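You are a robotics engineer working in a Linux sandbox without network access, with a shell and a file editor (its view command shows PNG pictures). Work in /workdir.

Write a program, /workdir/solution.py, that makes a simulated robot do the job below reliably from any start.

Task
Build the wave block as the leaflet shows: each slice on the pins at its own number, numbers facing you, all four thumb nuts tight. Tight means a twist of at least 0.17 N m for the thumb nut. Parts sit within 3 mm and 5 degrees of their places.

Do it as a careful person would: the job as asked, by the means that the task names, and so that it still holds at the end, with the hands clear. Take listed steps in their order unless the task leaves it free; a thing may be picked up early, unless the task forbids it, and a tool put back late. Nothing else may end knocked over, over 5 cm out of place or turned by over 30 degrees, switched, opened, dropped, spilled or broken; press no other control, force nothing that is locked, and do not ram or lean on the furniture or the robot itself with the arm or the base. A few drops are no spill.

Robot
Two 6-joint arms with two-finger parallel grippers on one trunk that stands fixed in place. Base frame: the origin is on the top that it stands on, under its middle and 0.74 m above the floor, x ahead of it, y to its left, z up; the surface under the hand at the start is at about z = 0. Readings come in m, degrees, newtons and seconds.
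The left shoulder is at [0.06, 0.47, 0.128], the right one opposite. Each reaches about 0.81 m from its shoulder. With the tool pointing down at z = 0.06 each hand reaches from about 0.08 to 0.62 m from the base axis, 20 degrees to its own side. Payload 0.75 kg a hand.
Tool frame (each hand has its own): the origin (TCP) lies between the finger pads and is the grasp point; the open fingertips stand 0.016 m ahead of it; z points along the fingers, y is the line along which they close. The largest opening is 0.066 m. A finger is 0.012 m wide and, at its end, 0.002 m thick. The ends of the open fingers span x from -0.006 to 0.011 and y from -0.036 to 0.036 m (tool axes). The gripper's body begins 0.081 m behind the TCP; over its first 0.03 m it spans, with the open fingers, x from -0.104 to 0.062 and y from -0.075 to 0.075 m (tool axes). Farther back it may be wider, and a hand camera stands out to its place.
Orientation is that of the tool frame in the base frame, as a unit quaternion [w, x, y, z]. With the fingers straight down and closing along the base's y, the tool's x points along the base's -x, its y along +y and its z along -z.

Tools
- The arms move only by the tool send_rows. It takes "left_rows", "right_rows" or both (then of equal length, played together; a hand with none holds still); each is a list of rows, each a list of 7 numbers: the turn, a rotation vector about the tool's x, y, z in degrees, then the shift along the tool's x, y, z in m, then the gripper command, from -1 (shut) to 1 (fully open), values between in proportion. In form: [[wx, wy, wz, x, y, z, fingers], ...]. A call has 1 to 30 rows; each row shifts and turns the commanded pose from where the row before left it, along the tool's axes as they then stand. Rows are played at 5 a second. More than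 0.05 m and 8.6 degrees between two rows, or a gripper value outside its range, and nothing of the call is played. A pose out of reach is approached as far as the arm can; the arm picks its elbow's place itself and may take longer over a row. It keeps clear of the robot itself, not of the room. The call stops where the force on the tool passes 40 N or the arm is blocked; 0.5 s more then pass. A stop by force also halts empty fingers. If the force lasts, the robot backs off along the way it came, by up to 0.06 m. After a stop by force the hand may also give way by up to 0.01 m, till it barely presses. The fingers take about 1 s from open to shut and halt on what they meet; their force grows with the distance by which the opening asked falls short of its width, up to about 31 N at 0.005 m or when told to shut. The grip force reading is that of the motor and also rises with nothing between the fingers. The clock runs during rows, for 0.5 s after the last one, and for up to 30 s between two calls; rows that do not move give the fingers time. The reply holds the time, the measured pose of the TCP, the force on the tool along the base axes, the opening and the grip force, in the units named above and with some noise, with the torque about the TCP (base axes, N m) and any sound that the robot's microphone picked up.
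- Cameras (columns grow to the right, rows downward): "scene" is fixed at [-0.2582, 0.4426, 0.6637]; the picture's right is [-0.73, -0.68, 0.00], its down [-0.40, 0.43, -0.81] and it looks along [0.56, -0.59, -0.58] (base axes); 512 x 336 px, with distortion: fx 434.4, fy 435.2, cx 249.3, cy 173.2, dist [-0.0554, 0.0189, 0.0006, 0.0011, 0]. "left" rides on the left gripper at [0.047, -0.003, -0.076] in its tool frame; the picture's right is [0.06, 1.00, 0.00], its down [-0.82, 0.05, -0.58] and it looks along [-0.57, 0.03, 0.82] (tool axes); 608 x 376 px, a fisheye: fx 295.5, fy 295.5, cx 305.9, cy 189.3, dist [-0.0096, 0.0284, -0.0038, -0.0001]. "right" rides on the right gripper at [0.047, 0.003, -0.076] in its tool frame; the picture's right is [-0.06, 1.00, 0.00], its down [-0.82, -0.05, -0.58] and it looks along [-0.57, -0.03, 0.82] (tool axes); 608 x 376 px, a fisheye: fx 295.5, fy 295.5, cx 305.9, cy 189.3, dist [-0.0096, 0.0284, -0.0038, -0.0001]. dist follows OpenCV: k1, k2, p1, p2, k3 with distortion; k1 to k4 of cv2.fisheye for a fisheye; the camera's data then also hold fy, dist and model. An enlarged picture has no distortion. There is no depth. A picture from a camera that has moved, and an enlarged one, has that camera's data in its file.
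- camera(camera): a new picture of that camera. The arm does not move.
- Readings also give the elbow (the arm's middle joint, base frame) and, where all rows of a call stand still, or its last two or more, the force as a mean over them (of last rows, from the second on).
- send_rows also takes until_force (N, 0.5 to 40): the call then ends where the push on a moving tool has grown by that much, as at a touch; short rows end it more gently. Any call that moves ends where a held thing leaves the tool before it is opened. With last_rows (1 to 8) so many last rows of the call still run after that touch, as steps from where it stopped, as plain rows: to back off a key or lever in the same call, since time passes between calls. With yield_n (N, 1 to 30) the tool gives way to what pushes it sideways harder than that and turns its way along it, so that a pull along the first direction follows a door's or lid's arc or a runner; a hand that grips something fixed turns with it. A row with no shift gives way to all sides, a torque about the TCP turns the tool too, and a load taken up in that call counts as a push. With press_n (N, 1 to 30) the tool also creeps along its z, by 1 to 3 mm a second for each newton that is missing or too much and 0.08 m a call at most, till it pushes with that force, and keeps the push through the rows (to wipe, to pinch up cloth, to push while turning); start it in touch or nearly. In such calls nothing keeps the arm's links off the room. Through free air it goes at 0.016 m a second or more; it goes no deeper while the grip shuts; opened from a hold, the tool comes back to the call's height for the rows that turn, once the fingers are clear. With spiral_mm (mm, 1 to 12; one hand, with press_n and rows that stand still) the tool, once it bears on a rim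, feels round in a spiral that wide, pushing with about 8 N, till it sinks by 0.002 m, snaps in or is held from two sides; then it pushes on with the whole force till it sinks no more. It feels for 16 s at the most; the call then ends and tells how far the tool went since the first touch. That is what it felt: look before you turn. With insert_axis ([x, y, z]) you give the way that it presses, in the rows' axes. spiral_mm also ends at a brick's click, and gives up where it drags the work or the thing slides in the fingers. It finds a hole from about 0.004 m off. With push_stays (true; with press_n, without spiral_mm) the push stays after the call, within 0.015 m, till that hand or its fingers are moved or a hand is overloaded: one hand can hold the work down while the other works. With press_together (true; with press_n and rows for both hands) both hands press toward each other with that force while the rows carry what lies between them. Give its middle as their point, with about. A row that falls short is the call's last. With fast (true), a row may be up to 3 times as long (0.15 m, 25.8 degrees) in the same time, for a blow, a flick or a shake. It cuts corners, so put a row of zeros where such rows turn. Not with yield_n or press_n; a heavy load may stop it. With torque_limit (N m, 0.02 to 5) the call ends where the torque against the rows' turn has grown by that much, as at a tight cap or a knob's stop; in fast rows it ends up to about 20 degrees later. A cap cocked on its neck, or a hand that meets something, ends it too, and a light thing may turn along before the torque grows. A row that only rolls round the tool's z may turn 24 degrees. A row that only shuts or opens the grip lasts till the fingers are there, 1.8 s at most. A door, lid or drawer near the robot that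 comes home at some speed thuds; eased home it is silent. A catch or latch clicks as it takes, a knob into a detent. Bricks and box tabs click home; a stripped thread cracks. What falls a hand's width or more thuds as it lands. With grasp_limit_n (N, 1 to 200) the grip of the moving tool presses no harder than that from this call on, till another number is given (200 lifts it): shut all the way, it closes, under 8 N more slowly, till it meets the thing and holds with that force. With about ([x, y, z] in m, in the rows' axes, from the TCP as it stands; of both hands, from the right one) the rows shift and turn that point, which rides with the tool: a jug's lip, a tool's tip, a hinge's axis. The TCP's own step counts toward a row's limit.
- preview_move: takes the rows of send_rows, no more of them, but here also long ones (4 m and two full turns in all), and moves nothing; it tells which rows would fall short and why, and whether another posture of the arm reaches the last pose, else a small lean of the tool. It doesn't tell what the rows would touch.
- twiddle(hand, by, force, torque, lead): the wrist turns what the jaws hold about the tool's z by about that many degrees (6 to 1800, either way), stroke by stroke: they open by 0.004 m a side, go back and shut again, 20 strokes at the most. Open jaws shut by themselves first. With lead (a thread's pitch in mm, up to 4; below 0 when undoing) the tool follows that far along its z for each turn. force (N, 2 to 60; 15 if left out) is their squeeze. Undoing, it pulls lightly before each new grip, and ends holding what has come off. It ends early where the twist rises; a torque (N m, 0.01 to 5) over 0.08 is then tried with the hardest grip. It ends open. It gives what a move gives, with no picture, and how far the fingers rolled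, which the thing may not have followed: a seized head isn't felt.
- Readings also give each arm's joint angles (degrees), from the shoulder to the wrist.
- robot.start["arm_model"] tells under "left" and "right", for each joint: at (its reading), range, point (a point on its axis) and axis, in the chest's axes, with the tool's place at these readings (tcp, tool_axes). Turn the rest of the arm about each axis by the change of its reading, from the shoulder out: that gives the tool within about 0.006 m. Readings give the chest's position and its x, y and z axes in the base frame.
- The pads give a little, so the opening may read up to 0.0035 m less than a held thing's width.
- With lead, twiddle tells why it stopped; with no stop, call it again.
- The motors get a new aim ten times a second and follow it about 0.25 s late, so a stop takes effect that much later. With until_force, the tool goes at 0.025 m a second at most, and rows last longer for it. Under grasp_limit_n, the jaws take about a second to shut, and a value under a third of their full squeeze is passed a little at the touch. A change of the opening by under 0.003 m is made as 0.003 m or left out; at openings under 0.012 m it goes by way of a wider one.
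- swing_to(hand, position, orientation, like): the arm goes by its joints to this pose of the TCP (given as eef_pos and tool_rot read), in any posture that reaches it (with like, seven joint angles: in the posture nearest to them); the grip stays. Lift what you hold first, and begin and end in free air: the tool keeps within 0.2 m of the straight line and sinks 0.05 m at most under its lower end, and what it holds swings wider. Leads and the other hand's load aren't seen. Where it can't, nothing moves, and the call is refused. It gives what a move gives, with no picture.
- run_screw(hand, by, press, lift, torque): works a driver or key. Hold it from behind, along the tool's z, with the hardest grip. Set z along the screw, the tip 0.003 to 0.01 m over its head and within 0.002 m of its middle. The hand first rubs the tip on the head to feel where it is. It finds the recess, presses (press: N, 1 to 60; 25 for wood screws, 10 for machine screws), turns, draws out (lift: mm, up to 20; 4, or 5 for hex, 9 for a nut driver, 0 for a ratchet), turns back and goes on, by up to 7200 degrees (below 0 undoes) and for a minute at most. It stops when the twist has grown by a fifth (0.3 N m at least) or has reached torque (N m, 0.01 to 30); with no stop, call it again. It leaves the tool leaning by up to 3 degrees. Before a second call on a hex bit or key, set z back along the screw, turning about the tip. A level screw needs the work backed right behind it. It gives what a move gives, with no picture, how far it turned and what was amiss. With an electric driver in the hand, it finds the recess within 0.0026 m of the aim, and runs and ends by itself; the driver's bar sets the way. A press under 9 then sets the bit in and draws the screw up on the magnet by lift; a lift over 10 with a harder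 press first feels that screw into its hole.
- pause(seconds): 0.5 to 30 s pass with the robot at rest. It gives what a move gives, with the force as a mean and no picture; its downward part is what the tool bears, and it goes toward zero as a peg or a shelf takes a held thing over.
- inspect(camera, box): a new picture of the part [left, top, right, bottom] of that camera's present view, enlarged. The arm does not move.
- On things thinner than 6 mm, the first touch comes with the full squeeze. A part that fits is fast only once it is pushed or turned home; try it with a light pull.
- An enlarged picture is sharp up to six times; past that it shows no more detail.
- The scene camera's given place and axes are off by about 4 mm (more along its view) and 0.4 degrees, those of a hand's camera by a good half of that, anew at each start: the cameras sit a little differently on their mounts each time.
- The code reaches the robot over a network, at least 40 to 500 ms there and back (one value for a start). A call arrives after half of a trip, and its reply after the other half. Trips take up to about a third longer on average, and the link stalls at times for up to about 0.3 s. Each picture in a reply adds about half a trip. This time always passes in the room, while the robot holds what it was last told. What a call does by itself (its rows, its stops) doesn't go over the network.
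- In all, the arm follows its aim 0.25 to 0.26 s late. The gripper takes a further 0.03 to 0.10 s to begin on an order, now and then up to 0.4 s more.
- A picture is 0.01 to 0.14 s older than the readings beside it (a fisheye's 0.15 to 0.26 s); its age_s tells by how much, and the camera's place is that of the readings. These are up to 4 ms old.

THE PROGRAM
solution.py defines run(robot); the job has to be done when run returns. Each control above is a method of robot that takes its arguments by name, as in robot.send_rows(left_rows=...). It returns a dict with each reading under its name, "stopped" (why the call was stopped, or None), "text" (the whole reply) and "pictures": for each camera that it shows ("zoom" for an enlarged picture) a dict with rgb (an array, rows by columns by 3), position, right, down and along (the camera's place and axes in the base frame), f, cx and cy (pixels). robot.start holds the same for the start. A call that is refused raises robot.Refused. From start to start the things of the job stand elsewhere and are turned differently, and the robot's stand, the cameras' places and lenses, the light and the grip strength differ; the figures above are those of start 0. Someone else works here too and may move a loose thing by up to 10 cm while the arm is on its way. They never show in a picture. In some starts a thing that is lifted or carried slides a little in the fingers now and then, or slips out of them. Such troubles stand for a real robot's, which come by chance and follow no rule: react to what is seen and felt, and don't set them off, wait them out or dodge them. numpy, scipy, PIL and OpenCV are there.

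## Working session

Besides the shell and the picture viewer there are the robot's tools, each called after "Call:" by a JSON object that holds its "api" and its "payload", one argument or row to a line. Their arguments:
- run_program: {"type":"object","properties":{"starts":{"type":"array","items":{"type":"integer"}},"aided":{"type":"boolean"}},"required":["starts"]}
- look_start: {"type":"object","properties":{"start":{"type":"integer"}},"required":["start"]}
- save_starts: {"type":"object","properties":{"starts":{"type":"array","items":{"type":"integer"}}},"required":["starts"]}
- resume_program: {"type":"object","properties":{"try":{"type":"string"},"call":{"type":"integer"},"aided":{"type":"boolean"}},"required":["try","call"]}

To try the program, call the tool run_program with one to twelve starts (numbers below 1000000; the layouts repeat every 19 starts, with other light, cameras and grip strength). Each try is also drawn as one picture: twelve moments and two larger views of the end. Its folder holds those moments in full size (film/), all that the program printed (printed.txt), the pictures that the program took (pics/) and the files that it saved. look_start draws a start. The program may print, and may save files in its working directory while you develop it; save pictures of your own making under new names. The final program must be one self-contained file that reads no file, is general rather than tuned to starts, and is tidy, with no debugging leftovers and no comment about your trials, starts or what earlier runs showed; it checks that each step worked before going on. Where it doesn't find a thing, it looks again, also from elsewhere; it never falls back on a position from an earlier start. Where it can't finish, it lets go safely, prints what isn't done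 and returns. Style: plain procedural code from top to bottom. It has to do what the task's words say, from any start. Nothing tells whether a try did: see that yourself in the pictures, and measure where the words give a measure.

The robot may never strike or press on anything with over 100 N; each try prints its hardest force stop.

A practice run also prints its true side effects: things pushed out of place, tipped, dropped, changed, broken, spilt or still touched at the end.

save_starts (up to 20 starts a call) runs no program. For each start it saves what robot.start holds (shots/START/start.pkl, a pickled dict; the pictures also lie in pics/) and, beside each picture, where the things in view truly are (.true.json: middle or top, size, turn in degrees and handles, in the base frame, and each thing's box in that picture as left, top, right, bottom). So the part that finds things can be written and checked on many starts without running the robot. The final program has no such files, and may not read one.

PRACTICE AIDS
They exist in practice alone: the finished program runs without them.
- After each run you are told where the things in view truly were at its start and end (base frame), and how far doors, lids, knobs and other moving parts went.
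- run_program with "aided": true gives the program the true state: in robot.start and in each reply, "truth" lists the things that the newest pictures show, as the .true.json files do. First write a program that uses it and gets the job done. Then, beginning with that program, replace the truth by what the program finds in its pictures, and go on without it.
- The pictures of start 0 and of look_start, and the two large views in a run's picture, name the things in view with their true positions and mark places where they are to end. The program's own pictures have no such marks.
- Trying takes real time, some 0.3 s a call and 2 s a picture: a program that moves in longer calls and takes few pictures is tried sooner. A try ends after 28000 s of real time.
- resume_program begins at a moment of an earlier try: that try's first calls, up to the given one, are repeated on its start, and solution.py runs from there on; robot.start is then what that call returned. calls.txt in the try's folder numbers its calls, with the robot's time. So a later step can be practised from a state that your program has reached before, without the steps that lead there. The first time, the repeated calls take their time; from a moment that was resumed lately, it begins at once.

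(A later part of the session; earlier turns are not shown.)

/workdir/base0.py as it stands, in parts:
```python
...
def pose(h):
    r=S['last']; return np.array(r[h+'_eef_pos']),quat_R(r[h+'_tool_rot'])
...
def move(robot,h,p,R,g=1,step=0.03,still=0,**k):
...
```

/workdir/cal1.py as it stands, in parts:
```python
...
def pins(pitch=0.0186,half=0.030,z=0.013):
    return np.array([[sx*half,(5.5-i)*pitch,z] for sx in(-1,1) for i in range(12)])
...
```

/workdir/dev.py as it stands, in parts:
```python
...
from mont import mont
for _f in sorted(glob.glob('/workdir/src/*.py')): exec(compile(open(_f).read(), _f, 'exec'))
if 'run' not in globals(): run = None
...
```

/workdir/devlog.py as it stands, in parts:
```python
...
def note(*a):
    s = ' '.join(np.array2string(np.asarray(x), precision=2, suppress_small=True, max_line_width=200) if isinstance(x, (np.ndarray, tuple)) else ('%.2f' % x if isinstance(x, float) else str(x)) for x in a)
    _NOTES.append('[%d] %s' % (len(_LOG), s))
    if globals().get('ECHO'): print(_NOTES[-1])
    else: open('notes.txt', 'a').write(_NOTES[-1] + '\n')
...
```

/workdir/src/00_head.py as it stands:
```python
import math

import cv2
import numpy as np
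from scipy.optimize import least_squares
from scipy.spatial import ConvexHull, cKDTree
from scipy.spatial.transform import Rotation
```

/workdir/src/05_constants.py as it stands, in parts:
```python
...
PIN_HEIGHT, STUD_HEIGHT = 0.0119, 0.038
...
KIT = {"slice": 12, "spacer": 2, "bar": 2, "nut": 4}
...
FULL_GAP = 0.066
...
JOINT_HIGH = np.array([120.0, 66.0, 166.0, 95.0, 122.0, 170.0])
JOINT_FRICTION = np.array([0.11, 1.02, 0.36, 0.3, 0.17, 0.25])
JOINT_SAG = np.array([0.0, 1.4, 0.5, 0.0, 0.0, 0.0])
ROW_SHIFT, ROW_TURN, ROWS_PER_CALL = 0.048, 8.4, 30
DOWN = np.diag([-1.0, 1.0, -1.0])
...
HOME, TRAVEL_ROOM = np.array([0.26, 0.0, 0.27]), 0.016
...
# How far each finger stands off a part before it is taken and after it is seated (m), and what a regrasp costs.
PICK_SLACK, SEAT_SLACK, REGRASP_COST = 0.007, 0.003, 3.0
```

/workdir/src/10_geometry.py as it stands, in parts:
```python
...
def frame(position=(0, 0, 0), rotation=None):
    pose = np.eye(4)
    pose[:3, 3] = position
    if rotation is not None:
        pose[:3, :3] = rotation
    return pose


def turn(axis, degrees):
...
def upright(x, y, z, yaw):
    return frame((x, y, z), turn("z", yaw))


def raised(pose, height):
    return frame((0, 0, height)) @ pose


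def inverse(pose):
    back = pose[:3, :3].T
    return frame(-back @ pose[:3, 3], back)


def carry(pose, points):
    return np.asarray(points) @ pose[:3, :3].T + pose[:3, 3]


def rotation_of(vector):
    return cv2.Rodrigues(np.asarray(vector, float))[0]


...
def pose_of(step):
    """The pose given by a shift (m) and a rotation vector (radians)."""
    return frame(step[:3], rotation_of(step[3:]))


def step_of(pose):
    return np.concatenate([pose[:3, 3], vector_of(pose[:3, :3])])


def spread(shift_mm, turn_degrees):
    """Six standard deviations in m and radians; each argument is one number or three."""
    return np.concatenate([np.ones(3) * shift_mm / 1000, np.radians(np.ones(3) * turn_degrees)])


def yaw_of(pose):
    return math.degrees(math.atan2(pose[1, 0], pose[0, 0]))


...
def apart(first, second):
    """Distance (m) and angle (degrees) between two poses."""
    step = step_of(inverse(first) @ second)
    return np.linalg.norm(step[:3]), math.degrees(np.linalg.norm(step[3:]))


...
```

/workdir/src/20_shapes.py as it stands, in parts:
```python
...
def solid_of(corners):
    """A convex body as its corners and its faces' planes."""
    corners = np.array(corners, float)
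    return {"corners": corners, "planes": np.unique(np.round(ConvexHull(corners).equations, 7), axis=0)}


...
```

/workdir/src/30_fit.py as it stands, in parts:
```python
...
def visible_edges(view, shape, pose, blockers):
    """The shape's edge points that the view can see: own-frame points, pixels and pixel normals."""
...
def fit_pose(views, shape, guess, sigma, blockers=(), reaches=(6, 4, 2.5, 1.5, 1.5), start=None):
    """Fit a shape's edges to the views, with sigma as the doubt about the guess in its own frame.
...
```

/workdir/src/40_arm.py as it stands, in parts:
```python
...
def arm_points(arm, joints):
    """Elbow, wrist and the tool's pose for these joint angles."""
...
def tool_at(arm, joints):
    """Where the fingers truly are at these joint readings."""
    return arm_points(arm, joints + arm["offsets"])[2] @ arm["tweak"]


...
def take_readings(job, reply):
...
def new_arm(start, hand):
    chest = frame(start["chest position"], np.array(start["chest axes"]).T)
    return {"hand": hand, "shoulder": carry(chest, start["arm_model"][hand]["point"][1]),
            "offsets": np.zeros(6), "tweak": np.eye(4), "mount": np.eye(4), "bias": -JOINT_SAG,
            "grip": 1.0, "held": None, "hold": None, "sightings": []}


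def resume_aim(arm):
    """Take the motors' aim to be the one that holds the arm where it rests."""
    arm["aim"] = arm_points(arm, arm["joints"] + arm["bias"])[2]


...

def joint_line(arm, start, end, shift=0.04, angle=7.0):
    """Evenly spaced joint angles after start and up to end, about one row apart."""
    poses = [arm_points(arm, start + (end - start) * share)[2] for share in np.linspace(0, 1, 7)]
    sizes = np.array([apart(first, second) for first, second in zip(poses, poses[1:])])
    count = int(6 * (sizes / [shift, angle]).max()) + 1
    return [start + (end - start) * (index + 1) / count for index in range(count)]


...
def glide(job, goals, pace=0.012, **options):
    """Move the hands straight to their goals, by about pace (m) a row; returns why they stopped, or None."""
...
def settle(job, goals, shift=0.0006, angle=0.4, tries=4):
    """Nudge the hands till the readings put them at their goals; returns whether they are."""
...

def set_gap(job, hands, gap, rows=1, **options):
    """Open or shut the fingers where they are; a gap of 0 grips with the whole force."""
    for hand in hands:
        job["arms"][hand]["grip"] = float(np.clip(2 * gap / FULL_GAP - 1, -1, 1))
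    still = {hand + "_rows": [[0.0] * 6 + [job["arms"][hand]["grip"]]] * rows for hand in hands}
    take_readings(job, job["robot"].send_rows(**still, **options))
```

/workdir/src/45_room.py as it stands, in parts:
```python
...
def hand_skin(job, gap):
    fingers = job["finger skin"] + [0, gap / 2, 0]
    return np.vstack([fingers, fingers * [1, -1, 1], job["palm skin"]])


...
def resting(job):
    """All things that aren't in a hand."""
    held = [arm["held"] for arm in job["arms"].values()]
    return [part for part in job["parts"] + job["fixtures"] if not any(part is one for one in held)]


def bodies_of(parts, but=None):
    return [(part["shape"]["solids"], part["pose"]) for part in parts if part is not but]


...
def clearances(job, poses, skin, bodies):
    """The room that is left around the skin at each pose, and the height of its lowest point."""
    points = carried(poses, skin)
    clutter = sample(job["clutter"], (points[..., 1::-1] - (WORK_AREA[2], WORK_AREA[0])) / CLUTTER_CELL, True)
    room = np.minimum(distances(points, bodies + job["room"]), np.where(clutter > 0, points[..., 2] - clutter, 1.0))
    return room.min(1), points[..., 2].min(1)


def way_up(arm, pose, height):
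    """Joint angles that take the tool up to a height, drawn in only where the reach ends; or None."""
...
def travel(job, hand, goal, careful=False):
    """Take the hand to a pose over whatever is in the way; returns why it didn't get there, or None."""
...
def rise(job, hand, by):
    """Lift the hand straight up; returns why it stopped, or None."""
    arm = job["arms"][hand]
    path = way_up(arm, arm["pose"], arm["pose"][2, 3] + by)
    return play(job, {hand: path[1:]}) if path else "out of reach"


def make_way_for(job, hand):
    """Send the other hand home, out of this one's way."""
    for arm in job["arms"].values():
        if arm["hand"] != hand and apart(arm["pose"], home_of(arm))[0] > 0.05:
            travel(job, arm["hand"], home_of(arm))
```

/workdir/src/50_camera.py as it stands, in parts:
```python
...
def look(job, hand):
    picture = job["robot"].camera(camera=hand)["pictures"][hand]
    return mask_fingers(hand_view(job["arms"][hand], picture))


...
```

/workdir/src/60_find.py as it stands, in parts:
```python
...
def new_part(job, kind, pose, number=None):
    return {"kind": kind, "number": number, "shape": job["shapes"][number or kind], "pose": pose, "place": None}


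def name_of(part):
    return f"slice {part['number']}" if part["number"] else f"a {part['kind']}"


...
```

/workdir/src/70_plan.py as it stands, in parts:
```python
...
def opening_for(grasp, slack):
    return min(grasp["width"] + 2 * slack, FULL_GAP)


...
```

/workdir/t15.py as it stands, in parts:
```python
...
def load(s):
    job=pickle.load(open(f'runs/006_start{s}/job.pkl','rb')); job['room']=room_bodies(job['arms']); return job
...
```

```bash
cd /workdir; python3 - <<'EOF'
import json,glob
for s in range(19):
    T={}
    for f in glob.glob(f'shots/{s}/pics/*.true.json'):
        for t in json.load(open(f))['things']:
            if t['name']!='contour slice': T[(t['name'],*t['centre'])]=t
    print(s,' | '.join('%s %.2f %.2f %d'%(t['name'][:6],*t['centre'][:2],t['yaw']) for k,t in sorted(T.items())))
EOF
cat t15.py; cat t13.py
```

```text
0 clamp  0.32 -0.18 -84 | clamp  0.37 -0.15 -89 | spacer 0.40 -0.06 -176 | spacer 0.41 -0.32 -6
1 clamp  0.35 -0.10 -87 | clamp  0.40 -0.14 -90 | spacer 0.47 0.02 -28 | spacer 0.47 -0.22 8
2 clamp  0.37 -0.13 -89 | clamp  0.41 -0.13 -85 | spacer 0.47 0.00 3 | spacer 0.47 -0.26 0
3 clamp  0.35 -0.13 -93 | clamp  0.41 -0.13 -86 | spacer 0.47 -0.21 165 | spacer 0.47 -0.06 -14
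4 clamp  0.37 -0.17 -87 | clamp  0.43 -0.16 -91 | spacer 0.47 -0.14 -10 | spacer 0.48 -0.25 0
5 clamp  0.18 -0.26 -87 | clamp  0.42 -0.14 -88 | spacer 0.35 -0.06 -172 | spacer 0.47 -0.14 -169
6 clamp  0.36 -0.15 -89 | clamp  0.40 -0.11 -89 | spacer 0.46 -0.08 -26 | spacer 0.47 -0.20 10
7 clamp  0.36 -0.17 -87 | clamp  0.40 -0.16 -89 | spacer 0.47 -0.19 8 | spacer 0.47 -0.08 12
8 clamp  0.14 -0.15 -74 | clamp  0.38 -0.12 -89 | spacer 0.38 -0.34 120 | spacer 0.43 -0.11 -8
9 clamp  0.35 -0.18 -85 | clamp  0.41 -0.19 -89 | spacer 0.45 -0.26 170 | spacer 0.47 -0.07 -7
10 clamp  0.35 -0.18 -94 | clamp  0.42 -0.17 -92 | spacer 0.46 -0.30 179 | spacer 0.48 -0.09 -3
11 clamp  0.35 -0.23 -95 | clamp  0.41 -0.18 97 | spacer 0.46 -0.10 -3 | spacer 0.46 -0.28 0
12 clamp  0.35 -0.18 -93 | clamp  0.40 -0.12 -92 | spacer 0.47 -0.07 -147 | spacer 0.48 -0.26 -21
13 clamp  0.37 -0.16 -92 | clamp  0.51 0.08 90 | spacer 0.42 -0.09 -5 | spacer 0.45 -0.28 -21
14 clamp  0.35 -0.15 -87 | clamp  0.41 -0.15 -88 | spacer 0.47 -0.07 -21 | spacer 0.47 -0.18 -39
15 clamp  0.37 -0.12 -88 | clamp  0.42 -0.14 -85 | spacer 0.48 -0.27 10 | spacer 0.48 -0.10 -162
16 clamp  0.35 -0.17 -95 | clamp  0.41 -0.16 -87 | spacer 0.47 -0.08 -176 | spacer 0.47 -0.26 19
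17 clamp  0.36 -0.18 -93 | clamp  0.42 -0.15 -92 | spacer 0.47 -0.06 22 | spacer 0.49 -0.26 10
18 clamp  0.34 -0.11 -88 | clamp  0.40 -0.15 -86 | spacer 0.46 -0.25 153 | spacer 0.47 -0.03 142
exec(open('dev.py').read())
def load(s):
    job=pickle.load(open(f'runs/006_start{s}/job.pkl','rb')); job['room']=room_bodies(job['arms']); return job
if __name__=='__main__':
  for s in map(int,sys.argv[1:]):
    job=load(s); print('== start',s)
    order=[(p,0) for p in sorted([p for p in job['parts'] if p['number']],key=lambda p:p['number'])]
    for k in ('spacer','bar','nut'): order+=[(p,i) for i,p in enumerate(sorted([p for p in job['parts'] if p['kind']==k],key=lambda p:-p['pose'][1,3]))]
    for p,i in order:
        if p['kind']=='nut': i=[0,2,1,3][i]
        goals=goals_of(job,p,seat_of(job,p,i)); t=time.time()
        for it in range(4):
            if p['kind']=='bar': break
            pl=plan_move(job,p,goals)
            if pl is None: print('NO PLAN',p['pose'][:2,3]); break
            if pl['last']: break
            p['pose']=pl['goal']
        p['pose']=goals[0]
        if time.time()-t>3: print('    time',round(time.time()-t,1))
exec(open('dev.py').read()); ims=[]
note=lambda *a:None
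for s in map(int,sys.argv[1:]):
    old=pickle.load(open(f'runs/006_start{s}/cal.pkl','rb')); t=time.time()
    job=new_job(Replay(f'runs/006_start{s}')); t1=time.time()-t
    for h in HANDS: job['arms'][h].update(old['arms'][h])
    job['plate']=old['plate']; job['views']=old['views']
    for h in HANDS: learn_table_tone(job,h)
    L=find_leaflet(job,job['views']); job['fixtures']=[new_part(job,'plate',job['plate'])]+([L] if L else [])
    job['parts']=P=search(job,job['views'],WORK_AREA,[]); t2=time.time()
    map_clutter(job,job['views'])
    print(s,t1,{k:sum(p['kind']==k for p in P) for k in KIT},t2-t,time.time()-t2,len(job['finger skin']),len(job['palm skin']))
    im=cv2.applyColorMap((job['clutter']/0.17*255).astype(np.uint8),cv2.COLORMAP_HOT); im=cv2.resize(im,None,fx=2,fy=2,interpolation=cv2.INTER_NEAREST)
    for so,po in bodies_of(resting(job))+job['room']:
        for q in so:
            c=carry(po,q['corners']); cv2.polylines(im,[cv2.convexHull(((c[:,1::-1]-(WORK_AREA[2],WORK_AREA[0]))/0.002).astype(np.int32))],True,(0,255,0))
    ims.append(np.ascontiguousarray(im[::-1,::-1])); job.pop('robot'); job['views']=[]; pickle.dump(job,open(f'runs/006_start{s}/job.pkl','wb'))
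mont(ims,'v/%s.png'%('a' if sys.argv[1]=='0' else 'b'),2)
```

```bash
cd /workdir; cp -r src src_old1; python3 - <<'EOF'
import re
def sub(f,a,b,n=1):
    s=open('src/'+f).read(); assert a in s,(f,a); open('src/'+f,'w').write(s.replace(a,b,n))
sub('05_constants.py','''JOINT_FRICTION = np.array([0.11, 1.02, 0.36, 0.3, 0.17, 0.25])
JOINT_SAG = np.array([0.0, 1.4, 0.5, 0.0, 0.0, 0.0])
''','''JOINT_FRICTION = np.array([0.16, 0.4, 0.4, 0.16, 0.17, 0.16])
FRICTION_PER_LEVER, SAG_PER_LEVER = np.array([0, 1.9, 0, 0, 0, 0]), np.array([0, 3.9, 1.0, 0, 0, 0])
''')
sub('00_head.py','import least_squares','import least_squares, linear_sum_assignment')
sub('40_arm.py','"bias": -JOINT_SAG,\n','"bias": np.zeros(6),\n')
sub('40_arm.py','"grip": 1.0, "held"','"heading": np.zeros(6), "aim known": True, "grip": 1.0, "held"')
s=open('src/40_arm.py').read()
a=s.index('def resume_aim'); b=s.index('def joint_line')
s=s[:a]+'''def aim_for(arm, joints):
    """The aim that brings the joints here: it leads them against their weight and the friction they meet."""
    elbow, wrist, tool = arm_points(arm, joints)
    upper, fore, hand = np.diff([arm["shoulder"], elbow, wrist, tool[:3, 3]], axis=0) @ turn("z", joints[0])[:, 0]
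    levers = np.array([0, upper + 0.7 * fore + 0.15 * hand, fore + 0.2 * hand, 0, 0, 0])
    lead = arm["heading"] * (JOINT_FRICTION + FRICTION_PER_LEVER * np.abs(levers)) - SAG_PER_LEVER * levers
    return arm_points(arm, joints + lead + arm["bias"])[2]


def rows_between(start, end, grip, count):
    step = step_of(inverse(start) @ end) / count
    return [[*map(float, np.degrees(step[3:])), *map(float, rotation_of(step[3:] * index).T @ step[:3]), float(grip)]
            for index in range(count)]


def aims_along(arm, path):
    aims = []
    for before, joints in zip([arm["joints"]] + path, path):
        arm["heading"] = np.clip((joints - before) / 0.1, -1, 1)
        aims.append(aim_for(arm, joints))
    return aims


def take_reply(job, reply, hands):
    """Keep a move's readings; after a stop the motors aim at the pose that was read. Returns why it stopped."""
    take_readings(job, reply)
    for hand in hands if reply["stopped"] else ():
        job["arms"][hand].update({"aim": job["arms"][hand]["read"], "aim known": True})
    return reply["stopped"]


def play(job, paths, still=0, free=True, **options):
    """Lead each hand that has a path through its joint angles; returns why it stopped, or None."""
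    arms = [job["arms"][hand] for hand in paths]
    rows = {arm["hand"]: [] for arm in arms}
    for aims in zip(*(aims_along(arm, paths[arm["hand"]]) for arm in arms)):
        sizes = [apart(arm["aim"], aim) for arm, aim in zip(arms, aims)]
        count = max(int(max(shift / ROW_SHIFT, angle / ROW_TURN)) + 1 for shift, angle in sizes)
        for arm, aim in zip(arms, aims):
            rows[arm["hand"]] += rows_between(arm["aim"], aim, arm["grip"], count)
            arm["aim"] = aim
    for arm in arms:
        rows[arm["hand"]] += [[0.0] * 6 + [float(arm["grip"])]] * still
    for first in range(0, len(rows[arms[0]["hand"]]), ROWS_PER_CALL):
        batch = {hand + "_rows": part[first:first + ROWS_PER_CALL] for hand, part in rows.items()}
        stop = take_reply(job, job["robot"].send_rows(**batch, **options), paths)
        if stop:
            return stop
    for arm in arms if free else ():
        if arm["aim known"]:
            miss = np.clip(paths[arm["hand"]][-1] - arm["joints"], -1.0, 1.0)
            arm["bias"] = np.clip(arm["bias"] + 0.5 * miss, -3.0, 3.0)
        else:
            arm.update({"aim": aim_for(arm, arm["joints"]), "aim known": True})
    return None


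def lose_aim(arm):
    """After a call that has led the hand by itself, its aim is only roughly known till its next free move."""
    arm.update({"heading": np.zeros(6), "aim known": False})
    arm["aim"] = aim_for(arm, arm["joints"])


'''+s[b:]
s=s[:s.index('def set_gap')]+'''def grip_for(gap):
    return float(np.clip(2 * gap / FULL_GAP - 1, -1, 1))


def set_gap(job, hands, gap):
    """Open or shut the fingers where they are; a gap of 0 grips with the whole force."""
    for hand in hands:
        job["arms"][hand]["grip"] = grip_for(gap)
    take_reply(job, job["robot"].send_rows(**{hand + "_rows": [[0.0] * 6 + [grip_for(gap)]] for hand in hands}), hands)
'''
open('src/40_arm.py','w').write(s)
sub('89_job.py','resume_aim(arm)','arm["aim"] = aim_for(arm, arm["joints"])')
EOF
cat > src/75_handle.py <<'EOF'


# ---------------------------------------------------------------- taking and setting down

def levelled(pose):
    return upright(*pose[:2, 3], 0, yaw_of(pose))


def loose_parts(job, kind=None):
    return [part for part in resting(job) if part["kind"] in KIT and part["place"] is None and kind in (None, part["kind"])]


def lookout(job, arm, tool):
    """A clear pose behind a grasp from which the camera sees what the fingers will meet, or None."""
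    skin, bodies = hand_skin(job, FULL_GAP), bodies_of(resting(job))
    for back in (0.03, 0.0):
        for height in np.arange(0.04 - back, 0.2, 0.01):
            path = way_up(arm, tool @ frame((0, 0, -back)), tool[2, 3] - back * tool[2, 2] + height)
            if path and clearances(job, [tool_at(arm, path[-1])], skin, bodies)[0][0] > TRAVEL_ROOM + 0.001:
                return tool_at(arm, path[-1])
    return None


def refit(job, view, part):
    """Fit a loose part anew; returns how well the view bears it out, or None if it shows too little of it."""
    blockers = bodies_of(job["parts"] + job["fixtures"], part)
    guess = levelled(part["pose"])
    whole = len(visible_edges(dict(view, clear=np.ones_like(view["clear"])), part["shape"], guess, ())[0])
    fit = fit_pose([view], part["shape"], guess, spread((4, 4, 1), (0.2, 0.2, 3)), blockers, (9, 6, 4, 2.5, 1.5, 1.5))
    note('  refit', name_of(part), (fit['pose'][:3,3]-guess[:3,3])*1000, yaw_of(inverse(guess)@fit['pose']), fit['support'], fit['count'], whole)
    if fit["count"] < max(25, (0.2 if part["kind"] == "bar" else 0.35) * whole):
        return None
    if fit["support"] > SEEN:
        part["pose"] = fit["pose"]
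    return fit["support"]


def observe(job, hand, focus):
    """Look at a part and the loose ones around it; returns whether it is where it was thought to be."""
    view = look(job, hand)
    for part in loose_parts(job):
        if part is not focus and apart(part["pose"], focus["pose"])[0] < 0.12:
            refit(job, view, part)
    support = refit(job, view, focus)
    focus["doubtful"] = support is None or support <= SEEN
    return not focus["doubtful"]


def reach_for(job, part, hand, grasp):
    """Bring the open fingers round a part, looking at it on the way; returns whether they are there."""
    arm, gap = job["arms"][hand], opening_for(grasp, PICK_SLACK)
    arm["grip"] = grip_for(gap + 0.02)
    above = lookout(job, arm, part["pose"] @ grasp["pose"])
    if above is None or travel(job, hand, above) or not observe(job, hand, part):
        return False
    arm["grip"], goal = grip_for(gap), part["pose"] @ grasp["pose"]
    if travel(job, hand, goal, careful=True):
        return False
    support = refit(job, look(job, hand), part)
    part["doubtful"] = support is not None and support < GONE
    if part["doubtful"] or apart(goal, part["pose"] @ grasp["pose"])[0] > 0.008:
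        return False
    settle(job, {hand: part["pose"] @ grasp["pose"]}, 0.0012, 0.7, 3)
    slip = step_of(inverse(arm["pose"]) @ part["pose"] @ grasp["pose"])
    arm["hold"], arm["grasp"] = pose_of(slip * [1, 0, 1, 0, 1, 0]) @ inverse(grasp["pose"]), grasp
    return True


def is_holding(arm):
    return arm["grasp"]["width"] - 0.006 < arm["gap"] < arm["grasp"]["width"] + 0.002


def pick(job, part, grasps):
    """Take the part with each hand that has a grasp; returns whether all of them hold it."""
    if len(grasps) == 1:
        make_way_for(job, *grasps)
    if not all(reach_for(job, part, hand, grasp) for hand, grasp in grasps.items()):
        return False
    set_gap(job, grasps, 0.0)
    arms = [job["arms"][hand] for hand in grasps]
    note('gripped', name_of(part), [round(arm['gap']*1000,1) for arm in arms], arms[0]['grasp']['width']*1000)
    if not all(is_holding(arm) for arm in arms):
        let_go(job, grasps, PICK_SLACK)
        part["doubtful"] = True
        return False
    for arm in arms:
        arm["held"] = part
    return True


def let_go(job, hands, slack):
    for hand in hands:
        job["arms"][hand]["held"] = None
        gap = opening_for(job["arms"][hand]["grasp"], slack)
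    set_gap(job, hands, gap)


def held_pose(arm):
    return arm["pose"] @ arm["hold"]


def check_hold(job, hand, view):
    """Fit the held part in a view of its hand; returns whether it was seen."""
    arm = job["arms"][hand]
    part, guess = arm["held"], view["tool"] @ arm["hold"]
    closing = np.abs(arm["hold"][1, :3])
    sigma = spread(3.0, 0.7 + 2.3 * closing)
    fit = fit_pose([view], part["shape"], guess, sigma, bodies_of(resting(job)), (10, 8, 6, 4, 2.5, 1.5, 1.5))
    note('  hold', step_of(inverse(guess)@fit['pose'])/spread(1,1), fit['support'], fit['count'])
    if fit["support"] < 0.5:
        return False
    arm["hold"] = inverse(view["tool"]) @ fit["pose"]
    part["pose"] = held_pose(arm)
    return True


def lead(job, goals, height, pace=0.006, **options):
    """Take what the hands hold straight to this height over its goal as each hand knows it."""
    return glide(job, {hand: raised(goal, height) @ inverse(job["arms"][hand]["hold"]) for hand, goal in goals.items()},
                 pace, **options)


def height_over(arm, goal):
    """How high the held part is over its goal, at the place where this hand grips it."""
    return arm["pose"][2, 3] - (goal @ inverse(arm["hold"]))[2, 3]


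def put_down(job, hand, spot):
    """Set what the hand holds on the table; returns whether it got there."""
    arm = job["arms"][hand]
    part = arm["held"]
    if travel(job, hand, raised(spot, 0.014) @ inverse(arm["hold"])):
        return False
    check_hold(job, hand, look(job, hand))
    if lead(job, {hand: spot}, 0.007, still=1) or lead(job, {hand: spot}, -0.002, 0.004, free=False):
        return False
    note('put', name_of(part), (part['pose'][:3,3]-spot[:3,3])*1000, arm['force'])
    let_go(job, [hand], PICK_SLACK)
    part["pose"] = levelled(part["pose"])
    return True


# ---------------------------------------------------------------- seating

def work_shape(job):
    """The plate with the slices, spacers and bars that sit on it, as one shape."""
    shape = dict(job["shapes"]["plate"])
    for part in job["parts"]:
        if part["place"] is not None and part["kind"] != "nut":
            own, place = part["shape"], part["place"]
            shape["points"] = np.vstack([shape["points"], carry(place, own["points"][::2])])
            shape["tangents"] = np.vstack([shape["tangents"], own["tangents"][::2] @ place[:3, :3].T])
            shape["solids"] = shape["solids"] + [solid_of(carry(place, solid["corners"])) for solid in own["solids"]]
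    return shape


def local_plate(job, view):
    """The plate's pose as this view shows it, which takes out the arm's errors at this place."""
    blockers = bodies_of([part for part in job["parts"] if part["place"] is None or part["kind"] == "nut"])
    fit = fit_pose([view], work_shape(job), job["plate"], spread((3, 3, 1.5), 0.3), blockers, (8, 6, 4, 2.5, 1.5, 1.5))
    note('  plate', step_of(inverse(job['plate'])@fit['pose'])/spread(1,1), fit['support'], fit['count'])
    return fit["pose"] if fit["support"] > 0.4 else job["plate"]


def sight_seat(job, hand, place):
    """Look at the held part and the plate; returns the pose at which the part will sit on its place."""
    view = look(job, hand)
    check_hold(job, hand, view)
    return local_plate(job, view) @ place


def feel_down(job, hand, force, width):
    """Press down and feel round in a spiral this wide (m) till what the hand holds sinks onto its pins."""
    arm = job["arms"][hand]
    reply = job["robot"].send_rows(**{hand + "_rows": [[0.0] * 6 + [arm["grip"]]] * 3}, press_n=force,
                                   spiral_mm=1000 * width, insert_axis=[float(value) for value in -arm["aim"][2, :3]])
    note('  spiral', reply['t'], reply['text'][reply['text'].find('tool went'):][:75].replace('\n',' '))
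    if not take_reply(job, reply, [hand]):
        lose_aim(arm)


def lower_onto(job, hand, place, entry):
    """Lower the held part onto its pins or studs, which it meets at the height entry; returns whether it is down."""
    arm = job["arms"][hand]
    goal = sight_seat(job, hand, place)
    for height in (0.007, 0.003):
        if lead(job, {hand: goal}, entry + height, still=1):
            return False
        note('  off', step_of(inverse(goal) @ held_pose(arm))/spread(1,1))
    if lead(job, {hand: goal}, entry - 0.005, 0.003, free=False):
        return False
    note('  enter', step_of(inverse(goal) @ held_pose(arm))/spread(1,1), arm['force'])
    if height_over(arm, goal) > entry - 0.0025:
        feel_down(job, hand, 8, 0.004)
    if height_over(arm, goal) < entry - 0.0025 and is_holding(arm):
        lead(job, {hand: frame((0, 0, -height_over(arm, goal))) @ held_pose(arm)}, -0.003, 0.005, free=False)
    note('  down', step_of(inverse(goal) @ held_pose(arm))/spread(1,1), arm['force'])
    return height_over(arm, goal) < 0.005 and is_holding(arm)


def is_seated(job, view, part, place):
    """Whether the view shows the part all the way down on its place."""
    goal = local_plate(job, view) @ place
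    part["pose"] = goal
    fit = fit_pose([view], part["shape"], goal, spread(2, 2), bodies_of(job["parts"] + job["fixtures"], part))
    note('  seated', step_of(inverse(goal) @ fit['pose'])/spread(1,1), fit['support'], fit['count'])
    shift, angle = apart(goal, fit["pose"])
    return fit["support"] > 0.4 and shift < 0.0025 and angle < 4


def seat(job, hand, place):
    """Put the held slice or spacer on its place in the plate's frame; returns whether it sits there."""
    arm = job["arms"][hand]
    part = arm["held"]
    entry = PIN_HEIGHT if part["number"] else STUD_HEIGHT
    aside = frame((0.003 if part["number"] else 0.0, 0, entry + 0.012))
    if travel(job, hand, job["plate"] @ aside @ place @ inverse(arm["hold"]), careful=True):
        return False
    for _ in range(4):
        if lower_onto(job, hand, place, entry):
            break
        if not is_holding(arm) or lead(job, {hand: job["plate"] @ place}, entry + 0.012, still=1):
            return False
    else:
        return False
    let_go(job, [hand], SEAT_SLACK)
    part["pose"] = job["plate"] @ place
    rise(job, hand, 0.06)
    part["doubtful"] = not is_seated(job, look(job, hand), part, place)
    part["pose"], part["place"] = job["plate"] @ place, place
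    return True
EOF
python3 - <<'EOF'
def sub(f,a,b,n=1):
    s=open('/workdir/src/'+f).read(); assert a in s,(f,a); open('/workdir/src/'+f,'w').write(s.replace(a,b,n))
sub('05_constants.py','PICK_SLACK, SEAT_SLACK, REGRASP_COST = 0.007, 0.003, 3.0\n','''PICK_SLACK, SEAT_SLACK, REGRASP_COST = 0.007, 0.003, 3.0

# The share of a thing's edges that a picture has to show for it to count as seen, and under which it is gone.
SEEN, GONE = 0.55, 0.3


''')
sub('60_find.py','''    return {"kind": kind, "number": number, "shape": job["shapes"][number or kind], "pose": pose, "place": None}''',
'''    return {"kind": kind, "number": number, "shape": job["shapes"][number or kind], "pose": pose,
            "place": None, "doubtful": False}''')
sub('40_arm.py','"hold": None,','"hold": None, "grasp": None,')
EOF
```

```text
(no output)
```

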